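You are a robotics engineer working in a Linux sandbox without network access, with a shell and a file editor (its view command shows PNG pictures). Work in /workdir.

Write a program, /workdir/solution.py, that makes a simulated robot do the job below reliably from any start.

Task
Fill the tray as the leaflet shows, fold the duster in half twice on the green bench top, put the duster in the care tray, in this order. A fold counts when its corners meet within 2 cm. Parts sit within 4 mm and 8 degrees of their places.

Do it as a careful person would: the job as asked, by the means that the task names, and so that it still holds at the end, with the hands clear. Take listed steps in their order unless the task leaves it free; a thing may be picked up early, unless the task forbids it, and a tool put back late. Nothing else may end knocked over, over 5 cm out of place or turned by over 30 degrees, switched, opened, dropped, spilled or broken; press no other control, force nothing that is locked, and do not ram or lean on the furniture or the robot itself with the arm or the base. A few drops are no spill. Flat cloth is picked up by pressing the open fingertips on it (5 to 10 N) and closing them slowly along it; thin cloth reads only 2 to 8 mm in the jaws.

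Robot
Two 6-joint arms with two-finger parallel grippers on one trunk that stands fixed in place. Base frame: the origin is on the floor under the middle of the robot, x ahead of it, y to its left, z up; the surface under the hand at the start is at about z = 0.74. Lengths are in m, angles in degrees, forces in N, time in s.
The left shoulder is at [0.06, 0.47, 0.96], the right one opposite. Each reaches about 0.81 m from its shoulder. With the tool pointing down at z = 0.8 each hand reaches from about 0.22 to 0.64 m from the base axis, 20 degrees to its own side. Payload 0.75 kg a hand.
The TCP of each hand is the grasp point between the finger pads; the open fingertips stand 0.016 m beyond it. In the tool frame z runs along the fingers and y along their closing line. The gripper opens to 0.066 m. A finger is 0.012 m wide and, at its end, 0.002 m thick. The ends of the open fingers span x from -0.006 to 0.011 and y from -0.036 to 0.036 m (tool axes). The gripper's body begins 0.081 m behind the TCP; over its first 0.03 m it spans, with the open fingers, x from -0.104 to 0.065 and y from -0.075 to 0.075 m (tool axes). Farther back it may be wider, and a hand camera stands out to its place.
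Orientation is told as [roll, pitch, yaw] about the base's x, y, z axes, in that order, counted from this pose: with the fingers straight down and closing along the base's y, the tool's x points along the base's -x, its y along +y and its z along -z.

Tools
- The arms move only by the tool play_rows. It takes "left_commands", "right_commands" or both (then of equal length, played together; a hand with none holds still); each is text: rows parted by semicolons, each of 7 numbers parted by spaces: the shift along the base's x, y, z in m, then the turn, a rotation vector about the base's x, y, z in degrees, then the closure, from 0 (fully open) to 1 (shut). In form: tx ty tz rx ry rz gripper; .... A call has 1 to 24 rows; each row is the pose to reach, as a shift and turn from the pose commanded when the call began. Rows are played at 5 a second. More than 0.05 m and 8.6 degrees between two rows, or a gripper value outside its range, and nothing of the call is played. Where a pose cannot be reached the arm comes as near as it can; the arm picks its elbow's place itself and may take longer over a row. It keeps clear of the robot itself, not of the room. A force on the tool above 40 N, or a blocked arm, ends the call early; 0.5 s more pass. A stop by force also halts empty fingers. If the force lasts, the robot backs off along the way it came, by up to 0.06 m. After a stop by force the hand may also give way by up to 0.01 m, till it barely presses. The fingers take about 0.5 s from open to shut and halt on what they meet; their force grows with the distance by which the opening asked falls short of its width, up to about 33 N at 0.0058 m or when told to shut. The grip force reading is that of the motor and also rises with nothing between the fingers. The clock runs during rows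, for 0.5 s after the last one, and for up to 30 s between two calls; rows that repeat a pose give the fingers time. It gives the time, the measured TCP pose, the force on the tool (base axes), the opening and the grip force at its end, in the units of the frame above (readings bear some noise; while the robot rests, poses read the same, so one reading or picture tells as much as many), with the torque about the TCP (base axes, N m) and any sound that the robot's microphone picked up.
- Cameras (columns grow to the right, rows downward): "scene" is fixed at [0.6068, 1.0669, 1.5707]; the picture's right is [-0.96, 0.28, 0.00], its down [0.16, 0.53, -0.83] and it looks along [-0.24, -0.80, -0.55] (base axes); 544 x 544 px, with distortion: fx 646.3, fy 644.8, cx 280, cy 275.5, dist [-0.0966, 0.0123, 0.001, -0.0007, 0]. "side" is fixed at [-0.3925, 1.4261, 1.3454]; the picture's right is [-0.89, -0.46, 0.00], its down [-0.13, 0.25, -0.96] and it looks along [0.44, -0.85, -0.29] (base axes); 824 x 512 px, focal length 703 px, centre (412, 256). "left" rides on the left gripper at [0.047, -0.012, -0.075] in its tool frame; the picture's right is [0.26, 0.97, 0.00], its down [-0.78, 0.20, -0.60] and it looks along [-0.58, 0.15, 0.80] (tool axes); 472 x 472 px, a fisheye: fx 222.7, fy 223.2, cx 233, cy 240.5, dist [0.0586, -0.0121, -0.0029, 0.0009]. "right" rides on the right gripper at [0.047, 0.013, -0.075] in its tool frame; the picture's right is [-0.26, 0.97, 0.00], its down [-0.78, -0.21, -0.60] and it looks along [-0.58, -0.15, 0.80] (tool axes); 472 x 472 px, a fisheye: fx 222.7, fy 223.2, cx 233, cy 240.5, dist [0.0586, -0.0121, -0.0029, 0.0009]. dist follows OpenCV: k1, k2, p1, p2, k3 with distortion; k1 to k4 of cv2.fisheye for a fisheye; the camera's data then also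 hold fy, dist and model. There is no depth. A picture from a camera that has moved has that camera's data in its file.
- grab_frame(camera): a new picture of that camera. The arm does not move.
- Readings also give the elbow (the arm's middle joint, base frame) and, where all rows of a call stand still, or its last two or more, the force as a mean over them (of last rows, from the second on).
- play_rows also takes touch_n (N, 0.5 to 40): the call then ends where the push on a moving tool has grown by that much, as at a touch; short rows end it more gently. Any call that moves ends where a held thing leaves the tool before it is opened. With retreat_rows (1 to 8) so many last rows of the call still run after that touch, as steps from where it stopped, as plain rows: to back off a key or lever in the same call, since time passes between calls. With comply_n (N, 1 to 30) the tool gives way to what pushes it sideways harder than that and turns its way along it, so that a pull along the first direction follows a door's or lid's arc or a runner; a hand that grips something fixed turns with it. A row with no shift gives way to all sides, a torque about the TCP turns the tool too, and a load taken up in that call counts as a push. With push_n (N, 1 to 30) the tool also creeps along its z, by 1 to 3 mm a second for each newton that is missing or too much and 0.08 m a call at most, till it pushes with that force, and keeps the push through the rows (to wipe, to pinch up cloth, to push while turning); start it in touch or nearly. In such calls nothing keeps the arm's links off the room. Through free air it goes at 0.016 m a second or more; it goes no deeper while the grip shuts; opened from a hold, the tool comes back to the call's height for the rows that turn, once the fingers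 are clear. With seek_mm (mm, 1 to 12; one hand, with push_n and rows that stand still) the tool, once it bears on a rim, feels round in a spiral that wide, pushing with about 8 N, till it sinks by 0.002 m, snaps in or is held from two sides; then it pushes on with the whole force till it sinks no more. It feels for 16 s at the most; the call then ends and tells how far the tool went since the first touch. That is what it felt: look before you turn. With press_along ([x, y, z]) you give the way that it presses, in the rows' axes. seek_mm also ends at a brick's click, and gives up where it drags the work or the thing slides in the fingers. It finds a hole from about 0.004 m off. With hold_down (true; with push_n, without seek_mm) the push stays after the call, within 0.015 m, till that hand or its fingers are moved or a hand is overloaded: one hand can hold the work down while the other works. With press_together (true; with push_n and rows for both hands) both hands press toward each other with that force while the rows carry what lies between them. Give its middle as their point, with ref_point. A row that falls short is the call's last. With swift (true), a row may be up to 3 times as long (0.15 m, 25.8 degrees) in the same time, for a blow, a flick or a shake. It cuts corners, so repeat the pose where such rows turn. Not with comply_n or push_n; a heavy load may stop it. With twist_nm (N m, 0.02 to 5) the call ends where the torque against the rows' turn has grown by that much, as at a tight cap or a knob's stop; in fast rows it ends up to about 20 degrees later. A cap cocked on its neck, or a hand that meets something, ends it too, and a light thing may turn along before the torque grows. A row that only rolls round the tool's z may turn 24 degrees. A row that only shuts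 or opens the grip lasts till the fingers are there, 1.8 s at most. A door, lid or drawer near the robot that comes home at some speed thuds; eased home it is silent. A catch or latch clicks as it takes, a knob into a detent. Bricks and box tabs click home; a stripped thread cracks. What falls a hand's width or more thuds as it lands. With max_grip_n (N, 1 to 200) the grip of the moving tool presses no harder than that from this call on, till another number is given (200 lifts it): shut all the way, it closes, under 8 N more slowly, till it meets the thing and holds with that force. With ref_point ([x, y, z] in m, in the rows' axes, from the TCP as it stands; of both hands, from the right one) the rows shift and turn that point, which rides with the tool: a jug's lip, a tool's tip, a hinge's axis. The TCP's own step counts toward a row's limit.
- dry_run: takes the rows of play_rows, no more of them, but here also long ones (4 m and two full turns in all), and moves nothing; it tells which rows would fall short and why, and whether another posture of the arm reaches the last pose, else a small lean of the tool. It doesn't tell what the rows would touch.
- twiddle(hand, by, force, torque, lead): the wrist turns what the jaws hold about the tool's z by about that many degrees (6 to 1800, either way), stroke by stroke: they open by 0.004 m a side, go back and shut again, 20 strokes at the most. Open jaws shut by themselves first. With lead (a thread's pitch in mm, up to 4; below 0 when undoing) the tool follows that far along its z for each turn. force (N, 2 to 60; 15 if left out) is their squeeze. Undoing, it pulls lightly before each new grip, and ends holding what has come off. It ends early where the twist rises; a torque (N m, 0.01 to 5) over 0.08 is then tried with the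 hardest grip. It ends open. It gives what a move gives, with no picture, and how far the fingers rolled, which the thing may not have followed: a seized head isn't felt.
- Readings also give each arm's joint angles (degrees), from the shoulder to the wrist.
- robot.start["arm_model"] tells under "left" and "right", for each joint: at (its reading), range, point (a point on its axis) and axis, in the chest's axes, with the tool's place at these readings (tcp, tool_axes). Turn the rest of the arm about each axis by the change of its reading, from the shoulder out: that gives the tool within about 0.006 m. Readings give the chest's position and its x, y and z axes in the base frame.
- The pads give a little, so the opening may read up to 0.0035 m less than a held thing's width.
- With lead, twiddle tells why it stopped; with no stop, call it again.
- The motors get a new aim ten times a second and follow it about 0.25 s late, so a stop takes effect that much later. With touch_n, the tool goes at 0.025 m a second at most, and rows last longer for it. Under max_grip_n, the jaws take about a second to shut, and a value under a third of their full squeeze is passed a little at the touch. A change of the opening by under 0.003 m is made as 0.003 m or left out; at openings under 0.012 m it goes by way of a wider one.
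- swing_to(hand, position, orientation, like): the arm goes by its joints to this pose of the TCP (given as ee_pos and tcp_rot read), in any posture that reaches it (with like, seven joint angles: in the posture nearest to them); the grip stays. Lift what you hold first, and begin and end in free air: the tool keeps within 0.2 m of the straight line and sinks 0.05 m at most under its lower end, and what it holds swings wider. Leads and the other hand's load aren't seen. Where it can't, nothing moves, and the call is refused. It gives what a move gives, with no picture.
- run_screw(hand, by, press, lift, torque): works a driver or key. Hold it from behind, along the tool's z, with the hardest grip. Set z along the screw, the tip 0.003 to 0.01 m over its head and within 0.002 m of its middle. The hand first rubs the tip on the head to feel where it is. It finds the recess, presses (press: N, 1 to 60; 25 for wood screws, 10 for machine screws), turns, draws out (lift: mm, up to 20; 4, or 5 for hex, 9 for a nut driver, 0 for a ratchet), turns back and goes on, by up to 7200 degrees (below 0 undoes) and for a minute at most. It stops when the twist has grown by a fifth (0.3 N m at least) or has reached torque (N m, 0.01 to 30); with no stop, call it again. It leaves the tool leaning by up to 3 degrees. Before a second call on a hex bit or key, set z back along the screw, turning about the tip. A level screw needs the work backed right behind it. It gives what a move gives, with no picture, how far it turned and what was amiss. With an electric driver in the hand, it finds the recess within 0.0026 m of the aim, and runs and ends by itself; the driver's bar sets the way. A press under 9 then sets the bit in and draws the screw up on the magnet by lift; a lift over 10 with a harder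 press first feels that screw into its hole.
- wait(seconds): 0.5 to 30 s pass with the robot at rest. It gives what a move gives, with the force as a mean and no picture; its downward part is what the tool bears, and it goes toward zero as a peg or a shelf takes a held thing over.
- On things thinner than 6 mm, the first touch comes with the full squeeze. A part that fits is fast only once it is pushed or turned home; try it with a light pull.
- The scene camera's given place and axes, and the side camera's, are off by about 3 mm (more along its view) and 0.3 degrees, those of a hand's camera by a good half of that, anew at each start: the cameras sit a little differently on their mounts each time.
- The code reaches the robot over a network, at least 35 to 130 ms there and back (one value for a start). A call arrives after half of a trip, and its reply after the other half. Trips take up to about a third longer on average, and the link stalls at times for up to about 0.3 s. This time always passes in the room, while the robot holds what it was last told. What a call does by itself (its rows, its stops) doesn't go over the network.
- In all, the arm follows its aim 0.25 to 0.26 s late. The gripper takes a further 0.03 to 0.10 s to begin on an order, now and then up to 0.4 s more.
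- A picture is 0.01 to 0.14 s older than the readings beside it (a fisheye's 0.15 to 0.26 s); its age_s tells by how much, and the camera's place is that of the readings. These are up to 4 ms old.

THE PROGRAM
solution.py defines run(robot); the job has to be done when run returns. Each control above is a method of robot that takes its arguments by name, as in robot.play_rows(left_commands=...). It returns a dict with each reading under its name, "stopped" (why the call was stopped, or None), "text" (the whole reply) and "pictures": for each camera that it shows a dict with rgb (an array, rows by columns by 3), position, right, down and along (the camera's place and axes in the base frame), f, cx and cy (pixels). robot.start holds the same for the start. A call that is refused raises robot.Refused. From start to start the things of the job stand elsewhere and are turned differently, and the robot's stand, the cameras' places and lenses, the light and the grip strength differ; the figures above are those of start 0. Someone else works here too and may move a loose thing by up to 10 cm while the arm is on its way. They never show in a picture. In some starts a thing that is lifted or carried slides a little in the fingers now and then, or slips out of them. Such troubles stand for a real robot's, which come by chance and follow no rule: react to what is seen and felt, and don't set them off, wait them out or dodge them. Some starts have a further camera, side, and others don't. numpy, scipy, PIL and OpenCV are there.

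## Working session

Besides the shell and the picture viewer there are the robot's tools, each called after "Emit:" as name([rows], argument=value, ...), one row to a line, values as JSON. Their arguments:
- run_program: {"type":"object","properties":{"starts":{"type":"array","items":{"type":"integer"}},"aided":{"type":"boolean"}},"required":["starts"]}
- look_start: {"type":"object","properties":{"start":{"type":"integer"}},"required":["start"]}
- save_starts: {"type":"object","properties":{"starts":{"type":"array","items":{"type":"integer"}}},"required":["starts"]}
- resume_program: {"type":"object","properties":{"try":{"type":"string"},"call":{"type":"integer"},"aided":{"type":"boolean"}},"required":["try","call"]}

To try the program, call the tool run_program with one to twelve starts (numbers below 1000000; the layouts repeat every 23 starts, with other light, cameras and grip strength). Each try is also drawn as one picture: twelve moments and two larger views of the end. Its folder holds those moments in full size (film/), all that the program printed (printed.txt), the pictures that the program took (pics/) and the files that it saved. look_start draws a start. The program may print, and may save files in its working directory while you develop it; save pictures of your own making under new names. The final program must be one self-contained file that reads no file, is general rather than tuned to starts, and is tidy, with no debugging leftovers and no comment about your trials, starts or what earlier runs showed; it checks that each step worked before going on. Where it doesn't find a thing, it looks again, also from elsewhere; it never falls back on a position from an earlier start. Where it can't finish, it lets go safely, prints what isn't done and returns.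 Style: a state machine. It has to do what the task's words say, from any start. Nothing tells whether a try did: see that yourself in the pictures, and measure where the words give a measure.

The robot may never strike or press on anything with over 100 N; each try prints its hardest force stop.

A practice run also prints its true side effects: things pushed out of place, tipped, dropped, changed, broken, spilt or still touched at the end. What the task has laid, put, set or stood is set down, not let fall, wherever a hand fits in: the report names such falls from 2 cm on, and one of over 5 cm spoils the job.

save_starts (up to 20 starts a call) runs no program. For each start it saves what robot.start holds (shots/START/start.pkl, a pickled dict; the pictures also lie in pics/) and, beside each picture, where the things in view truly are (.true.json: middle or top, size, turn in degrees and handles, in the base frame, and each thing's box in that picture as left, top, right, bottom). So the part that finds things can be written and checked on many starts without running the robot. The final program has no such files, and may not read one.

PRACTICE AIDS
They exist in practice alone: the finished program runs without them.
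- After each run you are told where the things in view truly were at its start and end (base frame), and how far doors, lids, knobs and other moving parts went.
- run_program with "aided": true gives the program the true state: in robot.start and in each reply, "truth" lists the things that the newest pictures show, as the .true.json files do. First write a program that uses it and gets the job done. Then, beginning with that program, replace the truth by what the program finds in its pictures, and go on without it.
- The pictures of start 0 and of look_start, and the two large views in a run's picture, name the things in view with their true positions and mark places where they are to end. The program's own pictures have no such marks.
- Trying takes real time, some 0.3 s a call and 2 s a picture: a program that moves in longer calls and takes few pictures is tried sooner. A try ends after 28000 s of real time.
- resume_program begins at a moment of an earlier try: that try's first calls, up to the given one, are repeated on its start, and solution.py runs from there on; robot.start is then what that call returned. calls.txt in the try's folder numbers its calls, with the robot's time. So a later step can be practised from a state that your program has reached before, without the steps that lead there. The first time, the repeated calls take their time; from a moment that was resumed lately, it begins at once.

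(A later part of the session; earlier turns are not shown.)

```bash
cd /workdir; cat src/s5_cloth.py
```

```text
class Folding:
    """Spreads the duster, folds it and puts it into the tray.

    Limp cloth is laid flat by drawing it up over the bench's front edge; spreading and both folds make use of that."""

    # The fingertips' ways for laying the hanging duster down: x from the front edge, and height.
    # They differ by whether it was nearly flat, and by whether it is to lie beyond the hands.
    LAYS = {(False, False): [(-0.03, 0.33), (-0.03, 0.215), (0.08, 0.195), (0.2, 0.09), (0.27, 0.03), (0.305, 0.008)],
            (False, True): [(0.34, 0.32), (0.345, 0.29), (0.29, 0.25), (0.2, 0.175), (0.11, 0.085), (0.055, 0.03), (0.028, 0.008)],
            (True, False): [(-0.03, 0.33), (-0.03, 0.17), (0.07, 0.16), (0.18, 0.08), (0.245, 0.025), (0.275, 0.008)],
            (True, True): [(0.34, 0.32), (0.345, 0.265), (0.24, 0.195), (0.16, 0.12), (0.09, 0.04), (0.06, 0.008)]}
    FOLDS = [((0.014, 0.014), (15, 15), 10), ((0.010, 0.016), (22, 36), 18)]   # each hand's inset and lean; the push
    GAPE = 0.019                  # the most by which the corners may seem to be apart

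    def __init__(self, body, site):
        self.body, self.site, self.hands = body, site, Handling(body)
        self.left, self.right = body.arms
        self.outline = self.spot = None
        self.edges = []           # sightings of the bench's front edge
        self.plan = None          # what the next state is to work on
        self.held = []            # where the hands let go of the duster after the last hang
        self.smoothed = self.hangs = self.reviews = 0
        self.folds = 0
        self.facing = 0.0         # the heading of the last crease's side
        self.random = np.random.default_rng(0)

    @property
    def front(self):
        """The x of the bench's front edge."""
        return float(np.median(self.edges))

    @property
    def place(self):
        """The middle of the spot where the duster is spread."""
        tray = apply(self.site.tray.frame, np.array([[1, 1, 0], [-1, 1, 0]]) * np.r_[TRAY.HALF, 0])
        return at((self.front + 0.03 + SIDE / 2, max(0.0, tray[:, 1].max() + SIDE / 2 + 0.05)))

    @property
    def nearly_flat(self):
        return self.outline.area > 0.6 * SIDE ** 2

    def both(self):
        return zip(self.body.arms, (1, -1))

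    @staticmethod
    def leaning(arm, pos, yaw, least=0):
        """The fingertips at pos, leaning away from the shoulder as far as the reach asks."""
        poses = [over(pos, yaw, lean, arm.azimuth(pos)) for lean in range(least, 81, 2)]
        return next((hand for hand in poses if arm.stretch(hand) < arm.LONGEST - 0.005), poses[-1])

    @staticmethod
    def level(arm, pos, closing, least=0):
        """A pose with both fingertips on the bench at pos and the closing line near a heading; None if out of reach."""
        azimuth = arm.azimuth(pos)
        side = wrap(closing - 90 - azimuth, 180)
        for share in (1, 0.8, 0.6, 0.4, 0.2, 0):
            for lean in range(least, int(25 + 20 * (1 - share * abs(side) / 90)), 2):
                hand = over(pos, azimuth + share * side, lean)
                if arm.reaches(hand) and arm.reaches(shifted(hand, UP * 0.06)):
                    return hand
        return None

    def find_front(self):
        """Has both hands look down on the bench's front edge."""
        for x, yaw in ((0.3, 10), (0.35, 40), (0.27, -20), (0.4, 0)):
            self.body.go({arm: [raised(arm.pose, 0.15), (tool(at((x, 0.17 * side), 0.2), -yaw * side), FULL_OPEN)] for arm, side in self.both()}, rest=2)
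            self.edges += [x for arm in self.body.arms for x in [self.body.picture(arm).find_bench_edge()] if x is not None]
            if len(self.edges) > 1:
                return
        raise Setback("the bench's edge was not found")

    def look(self):
        """Looks the duster over from above with both hands, till its whole outline is known."""
        body, pictures, spot = self.body, [], self.spot
        if spot is None:
            seen = self.site.CELLS[self.site.yellow]
            spot = np.median(seen, axis=0) if len(seen) else (0.45, 0.1)
        for attempt, yaw in enumerate((80, 50, 85, 20, 80)):
            middle = at((np.clip(spot[0], 0.32, 0.52), np.clip(spot[1], -0.3, 0.3)), 0.26)
            body.go({arm: [raised(arm.pose, 0.12), (self.leaning(arm, middle + [0, 0.12 * side, 0], -yaw * side, 16), FULL_OPEN)]
                     for arm, side in self.both()}, rest=2)
            pictures += [body.picture(arm) for arm in body.arms]
            self.outline = outline = Outline(pictures)
            if not outline.found:
                spot = (0.42, 0.25 * (-1) ** attempt)
            elif len(outline.unseen):
                spot = (outline.middle + outline.unseen.mean(axis=0)) / 2
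            else:
                break
        if not outline.found:
            raise Setback("the duster was not found on the bench")
        self.spot = outline.middle
        return outline

    def spread(self):
        """Looks how the duster lies and chooses the next step to get it flat."""
        if not self.edges:
            self.find_front()
        self.folds = 0
        outline = self.look()
        askew = wrap(heading(outline.corners[1] - outline.corners[0]), 90)
        if outline.area > 0.9 * SIDE ** 2 and outline.stray < 0.02 and abs(askew) < 25 and dist(outline.middle, self.place) < 0.07:
            if outline.sides.min() > 0.281 and outline.stray < 0.012 and np.ptp(outline.diagonals) < 0.006 and outline.diagonals.min() > 0.402:
                return State.FOLD
            if outline.sides.min() > (0.255, 0.274, 0.278, 1)[self.smoothed]:
                return State.SMOOTH
        self.smoothed, self.hangs = 0, self.hangs + 1
        tips = [tip for tip in outline.tips() if tip.pos[0] > self.front - 0.005]
        return (self.hangs < 7 and self.choose_pair(tips)) or self.choose_tip(tips)

    def choose_pair(self, tips):
        """Plans to hang the duster by the two tips that are most likely neighbouring corners, and not by the same two again."""
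        chance = {tip: (tip.odds + 0.08) * self.random.uniform(0.7, 1) for tip in tips}
        again = {tip: any(dist(tip.pos, spot) < 0.08 for spot in self.held) for tip in tips}
        flat, across = self.nearly_flat, 0.5 if self.outline.area < 0.4 * SIDE ** 2 else 0
        pairs = [(chance[a] * chance[b] * np.interp(dist(a.pos, b.pos) / SIDE, [0.45, 0.85, 1.05, 1.15], [0, 1, 1, across])
                  * (0.03 if again[a] and again[b] else 1), a, b) for a in tips for b in tips if 20 < heading(a.pos - b.pos) < 160]
        for worth, a, b in sorted(pairs, key=lambda pair: -pair[0]):
            for lean in (0, 12, 24) if worth > (0.002 if flat else 0.015) else ():
                pinches = {self.left: self.corner_pinch(self.left, a, b, lean), self.right: self.corner_pinch(self.right, b, a, lean)}
                if all(pinches.values()) and not clash(*(hand for hand, _ in pinches.values())):
                    whole = self.outline.bow(a, b) < 0.015 and 0.9 < dist(a.pos, b.pos) / SIDE < 1.05
                    beyond = np.cross(self.outline.middle - b.pos, unit(a.pos - b.pos))[2] > 0.04
                    self.plan = pinches, SIDE - 0.02 if flat else SIDE - 0.075 if whole else 0.32, beyond
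                    return State.HANG
        return None

    def corner_pinch(self, arm, tip, other, lean):
        """The pose for a pinch at a tip, and the turn that leaves it untwisted on the way to the other; None if out of reach.

        A crumpled duster opens best if held right at its edge. On a nearly flat one the ridge is to run toward
        the other hand: it then hangs without a hem, and flaps fall open."""
        half = np.sign(wrap(tip.inward - heading(other.pos - tip.pos))) * min(tip.angles[1] / 2, 45)
        edge, flank = tip.inward - half, tip.inward + half
        closing, across = (flank, edge) if self.nearly_flat else (edge, flank)
        spot = tip.pos + (0.029 * along(closing) + 0.0115 * along(across) if abs(half) > 32 else 0.028 * along(tip.inward))
        hand = self.level(arm, spot, closing if abs(half) > 32 else tip.inward, lean)
        return None if hand is None or spot[0] < self.front + 0.012 else (hand, wrap(-90 * np.sign(arm.shoulder[1]) - edge))

    def choose_tip(self, tips):
        """Plans to drag the duster by one tip."""
        singles = [((tip.odds + 0.05) * self.random.uniform(0.6, 1) * (tilt(hand) - 80), arm, hand) for arm in self.body.arms for tip in tips
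                   for hand in [self.level(arm, tip.pos + 0.026 * along(tip.inward), tip.inward)] if hand is not None]
        if not singles:
            raise Setback("the duster is out of reach")
        self.plan = max(singles, key=lambda single: single[0])[1:]
        return State.DRAG

    def take(self, hands, opening, push=Handling.PUSH):
        for arm in self.body.arms:
            if arm not in hands:
                self.body.park(arm)
        self.body.go({arm: [raised(arm.pose, 0.12), (shifted(hand, UP * 0.09), opening)] for arm, hand in hands.items()})
        self.hands.pinch(hands, opening, push)

    def draw_out(self, arm):
        """Lets the duster hang from one hand and lays it along the bench."""
        self.spot, self.held, self.hangs, side = self.place, [], 0, np.sign(arm.shoulder[1])
        course = [(-0.13, 0.42), (-0.13, 0.42), (-0.13, 0.38), (-0.06, 0.23), (0.05, 0.09), (0.16 + 0.04 * side, 0.02)]
        spots = [at(self.spot + [-0.03, side * y, 0], height) for y, height in course]
        first = fingertips(arm) + UP * np.clip(BENCH_Z + 0.3 - arm.pos[2], 0, 0.2)
        self.body.move({arm: [self.leaning(arm, first, heading(arm.pose[:3, 1]) - 90)]
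                        + [self.leaning(arm, spot, arm.azimuth(spot)) for spot in spots]}, step=0.03, rest=1)
        self.hands.release([arm])

    def drag(self):
        arm, hand = self.plan
        self.take({arm: hand}, 0.04, 9)
        self.draw_out(arm)
        return State.SPREAD

    def hang(self):
        """Lets the duster hang from both hands, stretches it, and lays it down on the side of the hands where it lay."""
        (pinches, most, beyond), arms = self.plan, self.body.arms
        self.take({arm: pinches[arm][0] for arm in arms}, 0.042, 10 if self.nearly_flat else 8)
        self.spot = self.place
        across = fingertips(self.left) - fingertips(self.right)
        start, span, turned = fingertips(self.right) + across / 2, dist(across[:2], 0), wrap(90 - heading(across))
        first = {arm: arm.azimuth(arm.pos) + wrap(heading(arm.pose[:3, 1]) - 90 - arm.azimuth(arm.pos)) for arm in arms}
        last = {arm: side * np.clip(side * (first[arm] + pinches[arm][1]), -92, 15) for arm, side in self.both()}

        def paths(course):
            for lean in (0, 12, 24, 36):
                ways = {arm: [self.leaning(arm, middle + side * span / 2 * along(90 - turned * (1 - share)), first[arm] + share * (last[arm] - first[arm]), lean)
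                              for middle, share in course] for arm, side in self.both()}
                if not any(map(clash, *ways.values())):
                    break
            return ways

        span = min(span, most)
        top = at((self.front + (0.2 if beyond else 0.08), self.spot[1]), 0.33)
        self.hands.carry(paths([(start + UP * 0.12, 0)] + [(at(start, 0.26) * (1 - s) + top * s, s) for s in (0.25, 0.5, 0.75, 1)]), step=0.03)
        span = self.hands.stretch(most)
        self.spot = self.spot + [0, max(0, span - 0.26) / 2, 0]
        lay = paths([(at((self.front + x, self.spot[1]), height), 1) for x, height in self.LAYS[self.nearly_flat, beyond]])
        flat = {arm: self.level(arm, apply(lay[arm][-1], FINGERTIPS[:3, 3]), last[arm] + 90) for arm in arms}
        flat = {arm: lay[arm][-1] if hand is None or dist(offset(hand, lay[arm][-1])[3:], 0) > 45 else hand for arm, hand in flat.items()}
        self.hands.carry(lay if clash(*flat.values()) else {arm: lay[arm][:-1] + [flat[arm]] for arm in arms}, step=0.025)
        self.held = [fingertips(arm) for arm in arms]
        self.hands.level(arms, 6)
        outward = {arm: np.array([-1 if beyond else 1, side, 0]) for arm, side in self.both()}
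        closing = {arm: unit(arm.pose[:3, 1] * [1, 1, 0]) for arm in arms}
        self.hands.stroke(arms, 0.05, 6, {arm: 0.022 * closing[arm] * np.sign(closing[arm] @ outward[arm]) for arm in arms})
        self.hands.lift(arms, 0.06)
        return State.SPREAD

    def smooth(self):
        """Draws out a short side or the shorter diagonal, since only a true square folds with its corners together."""
        outline, self.smoothed = self.outline, self.smoothed + 1
        ends = outline.points[outline.diagonals.argmin()::2]
        lack = min(0.413, outline.diagonals.max() + 0.004 * (np.ptp(outline.diagonals) < 0.006)) - outline.diagonals.min()
        if 0.29 - outline.sides.min() > max(lack, 0.008):
            ends, lack = np.roll(outline.points, -outline.sides.argmin(), axis=0)[:2], 0.29 - outline.sides.min()
        spots = [end + 0.03 * unit(outline.middle - end) for end in ends]
        spots = min(spots, spots[::-1], key=lambda pair: max(dist(arm.shoulder, spot) for arm, spot in zip(self.body.arms, pair)))
        options = [{arm: self.leaning(arm, spot, arm.azimuth(spot), lean) for arm, spot in zip(self.body.arms, spots)} for lean in (10, 25, 40)]
        self.hands.draw_apart(next((hands for hands in options if not clash(*hands.values())), options[-1]), min(lack, 0.03))
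        return State.SPREAD

    def slide(self):
        """Turns the folded duster and takes it to its place."""
        middle = self.outline.middle
        arm = self.left if middle[1] > -0.03 else self.right
        self.body.park(self.body.other(arm))
        self.spot, self.facing = self.place + [0.01, 0, 0], self.facing + self.plan
        self.hands.slide(arm, middle, self.spot, self.plan)
        return State.REVIEW

    def abreast(self, span, leans, course):
        """Paths for the hands side by side, facing each other. The course gives x from the front edge, height and most pitch."""
        def hand(arm, side, lean, x, height, most):
            spot = at((self.front + x, self.place[1] + side * span / 2), height)
            poses = [pose(spot, turn([0, pitch, 0])) @ over(np.zeros(3), -90 * side, lean) for pitch in range(most, -1, -5)]
            return next((frame for frame in poses if arm.bends_to(frame)), poses[-1])

        return {arm: [hand(arm, side, lean, *point) for point in course] for (arm, side), lean in zip(self.both(), leans)}

    def fold(self):
        """Lifts the duster by its middle line, so that the halves hang together, and lays both the same way."""
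        body, hands, arms = self.body, self.hands, self.body.arms
        insets, leans, push = self.FOLDS[self.folds]
        sides = {arm: self.outline.side(90 * side) for arm, side in self.both()}
        body.go({arm: [over((a + b) / 2 + UP * 0.13, heading(b - a) + 90, lean - 5)] for (arm, (a, b)), lean in zip(sides.items(), leans)}, rest=2)
        close = {arm: Outline([body.picture(arm)]) for arm in arms}
        frames = [close[arm].measure(*sides[arm]) if close[arm].found else None for arm in arms]
        if any(frame is None for frame in frames):
            raise Setback("the duster no longer lies as it did")
        if self.folds:
            frames[1] = frames[0] @ pose([0, apply(inverse(frames[0]), frames[1][:3, 3])[1], 0], turn(UP * 180))
        hands.pinch({arm: over(apply(frame, [0, inset, 0]), heading(frame[:3, 1]), lean)
                     for arm, frame, inset, lean in zip(arms, frames, insets, leans)}, FULL_OPEN, push, neat=True)
        span = dist(fingertips(self.left), fingertips(self.right))
        hands.carry({arm: [shifted(arm.pose, UP * 0.12)] for arm in arms})
        hands.carry(self.abreast(span, leans, [(0.08, 0.16, 0)]), step=0.025)
        span = hands.stretch(span if self.folds else SIDE - sum(insets) + 0.004)
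        course = [(-0.03, 0.16, 10), (-0.03, 0.075, 15), (0.03, 0.07, 25), (0.09, 0.05, 35), (0.145, 0.02, 35), (0.17, 0.008, 35), (0.18, 0.003, 35)]
        hands.carry(self.abreast(span, leans, course), step=0.018)
        hands.release(arms, 0.022, np.array([1.3, 0, 0]))
        self.folds, self.facing, self.spot = self.folds + 1, 0.0, at((self.front + 0.13, self.place[1]))
        self.held, self.hangs, self.smoothed, self.reviews = [], 0, 0, 0
        return State.REVIEW

    def peel(self):
        """Takes the top layer of a badly folded duster by its open corner and shakes the folds out."""
        start, end = self.outline.side(self.facing + 180)
        corner = start if self.folds == 2 else max(start, end, key=lambda point: point[1])
        inward = heading(self.outline.middle - corner)
        self.folds, hand = 0, self.level(self.left, corner + 0.03 * along(inward), inward)
        if hand is not None:
            self.take({self.left: hand}, 0.036, 9)
            self.draw_out(self.left)
        return State.SPREAD

    def review(self):
        """Looks whether the last fold is good, and what comes next."""
        outline, self.reviews = self.look(), self.reviews + 1
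        misfit = outline.misfit(SIDE / self.folds, SIDE / 2)
        if misfit > 0.06:
            return State.SPREAD
        if self.reviews > 5 or (self.folds == 1 and misfit > (0.0145 if self.reviews == 1 else 0.022)):
            return State.PEEL
        start, end = outline.side(self.facing)
        self.facing = heading(end - start) - 90
        if self.folds == 2 and outline.gape(self.facing) > self.GAPE:
            return State.PEEL
        self.plan = np.clip(wrap((-90 if self.folds == 1 else 0) - self.facing), -105, 105)
        if abs(self.plan) > 18 or dist(outline.middle, self.place) > 0.07:
            return State.SLIDE
        return State.FOLD if self.folds == 1 else State.STOW

    def stow(self):
        """Takes the folded duster by its closed corner, which ties all layers, and draws it into the tray."""
        body, site, arm = self.body, self.site, self.right
        body.park(self.left)
        site.view_tray()
        corner = self.outline.side(self.facing)[0]
        inward = unit(self.outline.middle - corner)
        yaw = heading(inward) - 90
        body.travel(arm, over(corner + 0.028 * inward + UP * 0.14, yaw, 10))
        close = Outline([body.picture(arm)])
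        if not close.found or np.linalg.norm(close.ring - corner[:2], axis=1).min() > 0.02 or dist(close.middle, self.outline.middle) > 0.03:
            raise Setback("the duster no longer lies as it did")
        self.take({arm: over(corner + 0.028 * inward, yaw, 15)}, 0.05)
        course = [(-0.088, 0.205, 0.075), (-0.088, 0.145, 0.075), (-0.058, 0.075, 0.06), (-0.026, 0.002, 0.04), (-0.003, -0.048, 0.02), (0.007, -0.063, 0.008)]
        site.stowed = True
        self.hands.carry({arm: [over(fingertips(arm) + UP * 0.035, yaw, 15)] + [site.tray.frame @ over(spot, 35, 15) for spot in course]}, step=0.018)
        self.hands.release([arm], 0.03)
        return State.CONFIRM

    def confirm(self):
        """Looks whether the duster lies in the tray, still folded."""
        site = self.site
        self.body.park(self.left)
        self.outline = outline = Outline([site.view_tray(-0.06, yaw) for yaw in (20, -15)], TRAY.FLOOR)
        if not outline.found or site.from_tray(outline.ring).min() > 0:
            site.stowed = False
            return State.REVIEW if self.folds else State.SPREAD
        x, y = ((outline.ring - site.tray.pos[:2]) @ site.tray.frame[:2, :2]).T
        inside = x.max() < TRAY.INSERT_FROM + 0.005 and x.min() > -TRAY.HALF[0] and np.abs(y).max() < TRAY.HALF[1]
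        folded = self.folds == 2 and outline.misfit(SIDE / 2, SIDE / 2) < 0.035 and outline.gape(heading(site.tray.frame[:3, 0])) < self.GAPE + 0.006
        return State.INSPECT if inside and folded else State.UNPACK

    def unpack(self):
        """Takes a duster that came to lie badly out of the tray again."""
        arm, site, cells = self.right, self.site, self.outline.GRID[self.outline.mask > 0]
        wanted = apply(site.tray.frame, [-0.06, 0.02, 0])
        spot = cells[np.linalg.norm(cells - wanted, axis=1).argmin()]
        spot = at(spot + 0.02 * unit(self.outline.middle - spot), TRAY.FLOOR)
        self.folds = 0
        self.take({arm: self.leaning(arm, spot, arm.azimuth(spot))}, 0.04)
        self.draw_out(arm)
        site.stowed = False
        return State.SPREAD

    def recover(self):
        """After a setback: lays down what the hands have lifted, clears them, and starts from a new look."""
        body = self.body
        holding = [arm for arm in body.arms if self.hands.holds(arm) and arm.aim_width == 0]
        if any(fingertips(arm)[2] > BENCH_Z + 0.05 or fingertips(arm)[0] < self.front + 0.02 for arm in holding):
            ahead = max(0.0, self.front + 0.1 - min(fingertips(arm)[0] for arm in body.arms))
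            body.move({arm: [raised(arm.pose, 0.16), shifted(raised(arm.pose, 0.16), [ahead, 0, 0])] for arm in body.arms}, step=0.03)
            body.grip({body.other(holding[0]): FULL_OPEN}, rest=2)
            body.park(body.other(holding[0]))
            self.folds = 0
            self.draw_out(holding[0])
        elif holding:
            body.shift({arm: [UP * (BENCH_Z + 0.012 - fingertips(arm)[2])] * 2 for arm in holding})
        body.grip({arm: FULL_OPEN for arm in body.arms}, rest=2)
        body.move({arm: [raised(arm.pose, 0.15)] for arm in body.arms}, step=0.025)
        return State.CONFIRM if self.site.stowed else State.REVIEW if self.folds else State.SPREAD
```

```bash
cd /workdir; cat src/s1_core.py src/s3b_outline.py src/s9_main.py
```

```text
from copy import copy
from enum import Enum, auto

import cv2
import numpy as np
from scipy.spatial.transform import Rotation

BENCH_Z = 0.74
FULL_OPEN = 0.066
TIP = 0.016                       # the fingertips stand this far beyond the TCP
UP = np.array([0.0, 0.0, 1.0])
FINGERS_DOWN = np.diag([-1.0, 1.0, -1.0])


class Setback(Exception):
    """A step did not work; the state machine decides what comes next."""


# ---------------------------------------------------------------- geometry

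def unit(v):
    v = np.asarray(v, float)
    return v / (np.linalg.norm(v, axis=-1, keepdims=True) + 1e-12)


def dist(a, b):
    return float(np.linalg.norm(np.subtract(a, b)))


def heading(v):
    return float(np.degrees(np.arctan2(v[1], v[0])))


def along(angle):
    return np.array([np.cos(np.radians(angle)), np.sin(np.radians(angle)), 0.0])


def wrap(angle, period=360):
    return (angle + period / 2) % period - period / 2


def at(xy, height=0.0):
    """The point so high above the bench."""
    return np.array([xy[0], xy[1], BENCH_Z + height])


def turn(vector):
    return Rotation.from_rotvec(vector, degrees=True).as_matrix()


def turn_vector(rot):
    return Rotation.from_matrix(rot).as_rotvec(degrees=True)


def pose(pos, rot=np.eye(3)):
    frame = np.eye(4)
    frame[:3, :3], frame[:3, 3] = rot, pos
    return frame


def apply(frame, points):
    return np.asarray(points) @ frame[:3, :3].T + frame[:3, 3]


def inverse(frame):
    return pose(-frame[:3, :3].T @ frame[:3, 3], frame[:3, :3].T)


def shifted(frame, shift):
    return pose(frame[:3, 3] + shift, frame[:3, :3])


def raised(frame, height):
    """The frame, lifted if it is lower than so much above the bench."""
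    return shifted(frame, UP * max(0.0, BENCH_Z + height - frame[2, 3]))


def tilt(frame):
    return float(np.degrees(np.arccos(np.clip(frame[2, 2], -1, 1))))


def from_line(points, start, end):
    """How far these points are from a stretch of line."""
    run = np.subtract(end, start)
    share = np.clip((points - start) @ run / (run @ run + 1e-12), 0, 1)
    return np.linalg.norm(points - start - share[..., None] * run, axis=-1)


def nudged(frame, step):
    """The frame shifted (m) and turned about its own origin (degrees)."""
    return pose(frame[:3, 3] + step[:3], turn(step[3:]) @ frame[:3, :3])


def offset(start, end):
    """The step that nudges start into end."""
    return np.r_[end[:3, 3] - start[:3, 3], turn_vector(end[:3, :3] @ start[:3, :3].T)]


def tool(pos, yaw=0.0, lean=0.0, toward=None):
    """A TCP pose with the fingers down, their tips leaning toward a heading."""
    axis = along((yaw if toward is None else toward) - 90)
    return pose(pos, turn(lean * axis) @ turn(yaw * UP) @ FINGERS_DOWN)


# ---------------------------------------------------------------- the arms

class Arm:
    """Kinematics of one arm, with a model of how the true hand lies off its readings.

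    The model's terms: six joint offsets, four sags under gravity, an offset of the tool and one of the shoulder."""

    JOINTS = [0, 1, 3, 4, 5, 6]
    LONGEST = 0.582               # from shoulder to wrist, with some bend left in the elbow
    SPREAD = np.array([1.3, 1.0, 1.0, 4.0, 2.0, 2.5] + [1.2] * 4
                      + [0.003] * 3 + [0.3, 0.3, 0.5] + [0.002] * 3 + [0.3] * 3)

    def __init__(self, side, start):
        model = start["arm_model"][side]
        chest = pose(start["chest position"], np.array(start["chest axes"]).T)
        self.side = side
        self.axis = unit(np.array(model["axis"])[self.JOINTS] @ chest[:3, :3].T)
        self.point = apply(chest, np.array(model["point"])[self.JOINTS])
        self.zero = np.array(model["at"])[self.JOINTS]
        self.range = np.array(model["range"])[self.JOINTS]
        self.home = chest @ pose(model["tcp"], Rotation.from_matrix(np.array(model["tool_axes"]).T).as_matrix())
        self.shoulder = self.point[1]
        self.errors = np.zeros(len(self.SPREAD))
        self.camera_shift = np.zeros(3)
        self.bench_tone = None    # the bench's colour in this hand's camera
        self.aim_width = start[side + "_gripper_width"]
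        self.read(start)

    def read(self, reply):
        side = self.side
        rot = Rotation.from_euler("xyz", reply[side + "_tcp_rot"], degrees=True).as_matrix()
        self.reading = pose(reply[side + "_ee_pos"], rot @ FINGERS_DOWN)
        self.joints = np.array(reply[side + "_joint angles"])[self.JOINTS]
        self.width = reply[side + "_gripper_width"]
        self.force = np.array(reply[side + "_ft_force"])
        self.torque = np.array(reply[side + "_torque"])

    def chain(self, joints):
        """The TCP pose, and each joint's axis and a point on it."""
        rot, shift, axes, points = np.eye(3), np.zeros(3), [], []
        for axis, point, step in zip(self.axis, self.point, turn(self.axis * (joints - self.zero)[:, None])):
            axes.append(rot @ axis)
            points.append(rot @ point + shift)
            shift = shift + rot @ (point - step @ point)
            rot = rot @ step
        return pose(shift, rot) @ self.home, np.array(axes), np.array(points)

    @staticmethod
    def jacobian(tcp, axes, points):
        return np.vstack([np.radians(np.cross(axes, tcp[:3, 3] - points)).T, axes.T])

    def correction(self, joints):
        """The transform from read to true poses in this posture, and its slope by the model's terms."""
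        tcp, axes, points = self.chain(joints)
        e = self.errors
        lever = np.einsum("ij,ij->i", np.cross(tcp[:3, 3] - points[1:5], -UP), axes[1:5])
        true, axes, points = self.chain(joints + e[:6] + np.r_[0, e[6:10] * lever, 0])
        stand = pose(self.shoulder + e[16:19], turn(e[19:])) @ pose(-self.shoulder)
        true = stand @ true @ pose(e[10:13], turn(e[13:16]))
        by_joint = self.jacobian(true, axes, points)
        by_stand = np.eye(6)
        by_stand[:3, 3:] = np.radians(np.cross(np.eye(3), true[:3, 3] - self.shoulder)).T
        slope = np.hstack([by_joint, by_joint[:, 1:5] * lever, np.kron(np.eye(2), true[:3, :3]), by_stand])
        return true @ inverse(tcp), slope

    @property
    def pose(self):
        return self.correction(self.joints)[0] @ self.reading

    @property
    def pos(self):
        return self.pose[:3, 3]

    def solve(self, target, joints):
        """Joint angles for a read pose, found from a nearby posture."""
        for _ in range(25):
            tcp, axes, points = self.chain(joints)
            weight = np.array([200.0] * 3 + [1.0] * 3)
            miss = offset(tcp, target) * weight
            if np.abs(miss).max() < 0.02:
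                break
            slope = self.jacobian(tcp, axes, points) * weight[:, None]
            step = np.linalg.solve(slope.T @ slope + 1e-3 * np.eye(6), slope.T @ miss)
            joints = joints + step * min(1, 25 / np.abs(step).max())
        return joints

    def as_read(self, target, joints):
        """The reading at which the hand truly stands at target, and the joint angles there."""
        aim = target
        for _ in range(2):
            joints = self.solve(aim, joints)
            aim = inverse(self.correction(joints)[0]) @ target
        return aim, joints

    def azimuth(self, pos):
        return heading(np.subtract(pos[:2], self.shoulder[:2]))

    def stretch(self, target):
        """How far the wrist is from the shoulder."""
        return dist(apply(target, [0, 0, -0.2]), self.shoulder)

    def reaches(self, target):
        return self.stretch(target) < self.LONGEST

    def eased(self, target):
        """The pose, leaning outward if need be: a nearly straight arm goes astray."""
        axis = unit(np.cross(target[:3, 2], target[:3, 3] - self.shoulder))
        poses = (nudged(target, np.r_[0, 0, 0, lean * axis]) for lean in np.arange(0, 40, 0.5))
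        return next((frame for frame in poses if self.stretch(frame) < self.LONGEST + 0.007), target)

    def bends_to(self, target):
        """Whether the joints get to a pose near the present one, with some of their range to spare."""
        joints = self.as_read(target, self.joints)[1]
        return bool((np.abs(joints - self.range.mean(axis=1)) < np.ptp(self.range, axis=1) / 2 - 2).all())


# ---------------------------------------------------------------- the duster as it lies

SIDE = 0.288                      # the duster's side


class Tip:
    """A point of the outline that may be one of the duster's corners."""

    def __init__(self, ring, index):
        around = np.roll(ring, -index, axis=0)
        self.index, self.pos = index, at(around[0])
        self.angles = [wrap(heading(around[-n] - around[0]) - heading(around[n] - around[0]) - 180) + 180 for n in (6, 12, 25)]
        self.inward = heading(unit(around[15] - around[0]) + unit(around[-15] - around[0]))
        self.bent = sum(from_line(side, side[0], side[-1]).max() for side in (around[3:30], around[-30:-3]))
        near, middle, _ = self.angles
        self.odds = np.exp(-(max(near - 105, 0) / 25) ** 2 - (max(middle - 97, 0) / 20) ** 2) / (1 + (self.bent / 0.012) ** 2)


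class Outline:
    """The duster's outline, put together from pictures. Its ring runs anticlockwise."""

    STEP, FIRST = 0.002, np.array([0.14, -0.7])
    GRID = np.stack(np.meshgrid(np.arange(0.14, 0.82, STEP), np.arange(-0.7, 0.66, STEP), [BENCH_Z + 0.002]), axis=-1)[:, :, 0]

    def __init__(self, pictures, floor=0.0):
        sums, weights = np.zeros(self.GRID.shape), np.full(self.GRID.shape[:2], 1e-9)
        for picture in pictures:
            pixels = picture.pixels(self.GRID + UP * floor)
            weight = sample(picture.open, pixels) * (0.3 / np.linalg.norm(self.GRID - picture.pos, axis=2)) ** 6
            likes = np.dstack([picture.like(COLOUR[name]) for name in ("cloth", "bench", "wood")])
            sums, weights = sums + weight[..., None] * sample(likes, pixels), weights + weight
        cloth, bench, wood = np.moveaxis(sums, 2, 0) / weights
        votes = cloth - np.maximum(np.maximum(bench, wood), 0.25)
        self.known = weights > 0.01
        mask = np.uint8((votes > 0) & self.known)
        contours, _ = cv2.findContours(cv2.morphologyEx(mask, cv2.MORPH_CLOSE, np.ones((3, 3))), cv2.RETR_EXTERNAL, cv2.CHAIN_APPROX_NONE)
        contour = max(contours, key=cv2.contourArea, default=np.zeros((1, 1, 2), np.int32))
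        self.area = cv2.contourArea(contour) * self.STEP ** 2
        self.found = self.area > 0.006
        if self.found:
            self.mask = cv2.drawContours(0 * mask, [contour], 0, 1, -1)
            self.middle = at(self.GRID[self.mask > 0].mean(axis=0))
            self.unseen = self.GRID[(cv2.dilate(self.mask, np.ones((5, 5))) > 0) & ~self.known]
            self.ring = self.trace(contour[:, 0] if cv2.contourArea(contour, True) > 0 else contour[::-1, 0], votes)
            self.corners, self.stray = self.quad()
            self.points = np.array([at(self.ring[(self.ring @ (c - self.middle)[:2]).argmax()]) for c in self.corners])
            self.sides = np.linalg.norm(self.points - np.roll(self.points, -1, axis=0), axis=1)
            self.diagonals = np.linalg.norm(self.points[:2] - self.points[2:], axis=1)

    def trace(self, cells, votes):
        """Evenly spaced points along the line where the votes change sign."""
        votes = cv2.GaussianBlur(votes.astype(np.float32), (0, 0), 0.7)
        field, points = np.dstack([votes, *np.gradient(votes)[::-1]]), cells.astype(float)
        for _ in range(2):
            vote, slope = np.split(sample(field, points), [1], axis=1)
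            points -= np.clip(vote * slope / ((slope ** 2).sum(axis=1, keepdims=True) + 0.01), -0.6, 0.6)
        points = sum(np.roll(points, n, axis=0) for n in (-1, 0, 0, 1)) / 4 * self.STEP + self.FIRST
        run = np.cumsum(np.linalg.norm(points - np.roll(points, 1, axis=0), axis=1))
        return np.stack([np.interp(np.arange(0, run[-1], self.STEP), run, c, period=run[-1]) for c in points.T], axis=1)

    def tips(self):
        ahead, behind = (np.roll(self.ring, n, axis=0) - self.ring for n in (-8, 8))
        sharp = (unit(ahead) * unit(behind)).sum(axis=1) - 2 * (ahead[:, 0] * behind[:, 1] < ahead[:, 1] * behind[:, 0])
        peak = sharp >= np.max([np.roll(sharp, n) for n in range(-10, 11)], axis=0)
        return [Tip(self.ring, i) for i in np.flatnonzero(peak & (sharp > -0.87))]

    def bow(self, one, other):
        """How far the outline strays from a straight line between two tips."""
        ring, steps = np.roll(self.ring, -one.index, axis=0), (other.index - one.index) % len(self.ring)
        return min(from_line(part, ring[0], ring[steps]).max() for part in (ring[:steps + 1], ring[steps:]))

    def quad(self):
        """Four corners that span the outline, anticlockwise, and how far the outline strays from their sides."""
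        corners = cv2.boxPoints(cv2.minAreaRect(self.ring.astype(np.float32))).astype(float)
        corners = corners[np.argsort([heading(c - self.middle[:2]) for c in corners])]
        for _ in range(3):
            away = np.array([from_line(self.ring, a, b) for a, b in zip(corners, np.roll(corners, -1, axis=0))])
            lines = []
            for i in range(4):
                own = self.ring[away.argmin(axis=0) == i]
                if len(own) < 10:
                    return np.array([at(c) for c in corners]), 1.0
                dx, dy, x, y = cv2.fitLine(own.astype(np.float32), cv2.DIST_L1, 0, 1e-4, 1e-3)[:, 0]
                lines.append(np.cross([x, y, 1], [x + dx, y + dy, 1]))
            meets = np.cross(np.roll(lines, 1, axis=0), lines)
            corners = meets[:, :2] / (meets[:, 2:] + 1e-12)
        return np.array([at(c) for c in corners]), float(away.min(axis=0).max())

    def side(self, facing):
        """The ends of the side that faces nearest to a heading."""
        ends = zip(self.corners, np.roll(self.corners, -1, axis=0))
        return min(ends, key=lambda side: abs(wrap(heading(side[1] - side[0]) - 90 - facing)))

    def misfit(self, length, breadth):
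        """How far the four sides and the diagonals are from those of a rectangle."""
        sides = np.linalg.norm(self.corners - np.roll(self.corners, 1, axis=0), axis=1)
        skew = abs(dist(*self.corners[::2]) - dist(*self.corners[1::2])) / 2
        return max(skew, min(np.abs(np.roll(sides, n) - [length, breadth] * 2).max() for n in (0, 1)))

    def notches(self):
        """The ends of the stretches where the outline falls back behind its convex hull."""
        hull = np.sort(cv2.convexHull(self.ring.astype(np.float32), returnPoints=False)[:, 0])
        parts = [np.roll(self.ring, -a, axis=0)[:(b - a) % len(self.ring) + 1] for a, b in zip(hull, np.roll(hull, -1))]
        return [(at(part[0]), at(part[-1])) for part in parts if from_line(part, part[0], part[-1]).max() > 0.0012]

    def gape(self, facing):
        """How far apart the corners of the twice folded duster are, whose last crease faces a heading.

        A corner out of place leaves a notch beside the others, blunts their tip, or makes the stack too long or too broad."""
        start, corner = self.side(facing + 90)
        frame = pose(corner, turn(UP * heading(start - corner)))
        x, y = (local := (self.ring - frame[:2, 3]) @ frame[:2, :2]).T
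        near, far = local[(x < 0.05) & (y > -0.06)], x[(x > 0.1) & (np.abs(y + 0.035) < 0.015)]
        if not len(near) or not len(far):
            return np.inf
        inner, outer = (near[(near @ along(way)[:2]).argmax()] for way in (110, 160))
        notches = [dist(a, b) + 0.007 for a, b in self.notches() if max(dist(a, corner), dist(b, corner)) < 0.045]
        return max([1.25 * dist(inner, outer), np.median(far) - outer[0] - SIDE / 2 + 0.003, -y[x < outer[0] + 0.06].min() - SIDE / 2 + 0.003] + notches)

    def measure(self, start, end):
        """A side that should run from start to end: the frame at its true middle, with x along it and y inward."""
        half, frame = dist(start, end) / 2, pose((start + end) / 2, turn(UP * heading(end - start)))
        x, y = ((self.ring - frame[:2, 3]) @ frame[:2, :2]).T
        ends = [x[(np.abs(x - sign * half) < 0.022) & (np.abs(y - 0.027) < 0.015)] for sign in (-1, 1)]
        flanks = [y[(np.abs(x - place) < 0.018) & (np.abs(y) < 0.022)] for place in (0.028 - half, 0, half - 0.028)]
        if min(map(len, ends + flanks)) < 8:
            return None
        first, middle, last = map(np.median, flanks)
        return frame @ pose([sum(map(np.median, ends)) / 2, middle, 0], turn(UP * heading([2 * half - 0.056, last - first])))


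# ---------------------------------------------------------------- the state machine

class Job:
    """Each state is a method of its name that does one step, checks it, and gives the next state."""

    SETBACKS = 12                 # the most that may happen without a part or a fold getting done
    PATIENCE = 3000               # seconds on the robot's clock

    def __init__(self, robot):
        self.body = Body(robot)
        self.site = Site(self.body)
        self.filling, self.folding = Filling(self.body, self.site), Folding(self.body, self.site)
        self.handlers = {state: getattr(worker, state.name.lower()) for state in State for worker in (self.filling, self.folding)
                         if hasattr(worker, state.name.lower())}

    def run(self):
        state, setbacks = State.SURVEY, 0
        while state is not State.DONE and setbacks < self.SETBACKS and self.body.clock < self.PATIENCE:
            try:
                last, state = state, self.handlers[state]()
                setbacks *= last not in (State.CHECK, State.FOLD)
            except (Setback, ValueError, LookupError, cv2.error) as setback:
                print(f"{state.name.lower()}: {str(setback)[:100]}")
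                setbacks += 1
                state = State.REGROUP if hasattr(self.filling, state.name.lower()) else State.RECOVER
        self.finish(state is State.DONE)

    def finish(self, done):
        """Lets go of what is held, takes the hands clear, and tells how far the job got."""
        body, site = self.body, self.site
        steps = [] if done else [self.filling.leave] if site.steps else [self.folding.recover]
        for step in steps + [lambda arm=arm: body.park(arm) for arm in body.arms]:
            try:
                step()
            except Setback as setback:
                print(f"finish: {str(setback)[:100]}")
        undone = [f"the {TRAY.POCKETS[step][0].name} is not in its pocket" for step in site.steps]
        undone += ["the duster is not folded twice"] * (self.folding.folds < 2) + ["the duster is not in the tray"] * (not site.stowed)
        print("Done." if done else "Not done: " + ("; ".join(undone) or "the last checks did not pass") + ".")


def run(robot):
    Job(robot).run()
```

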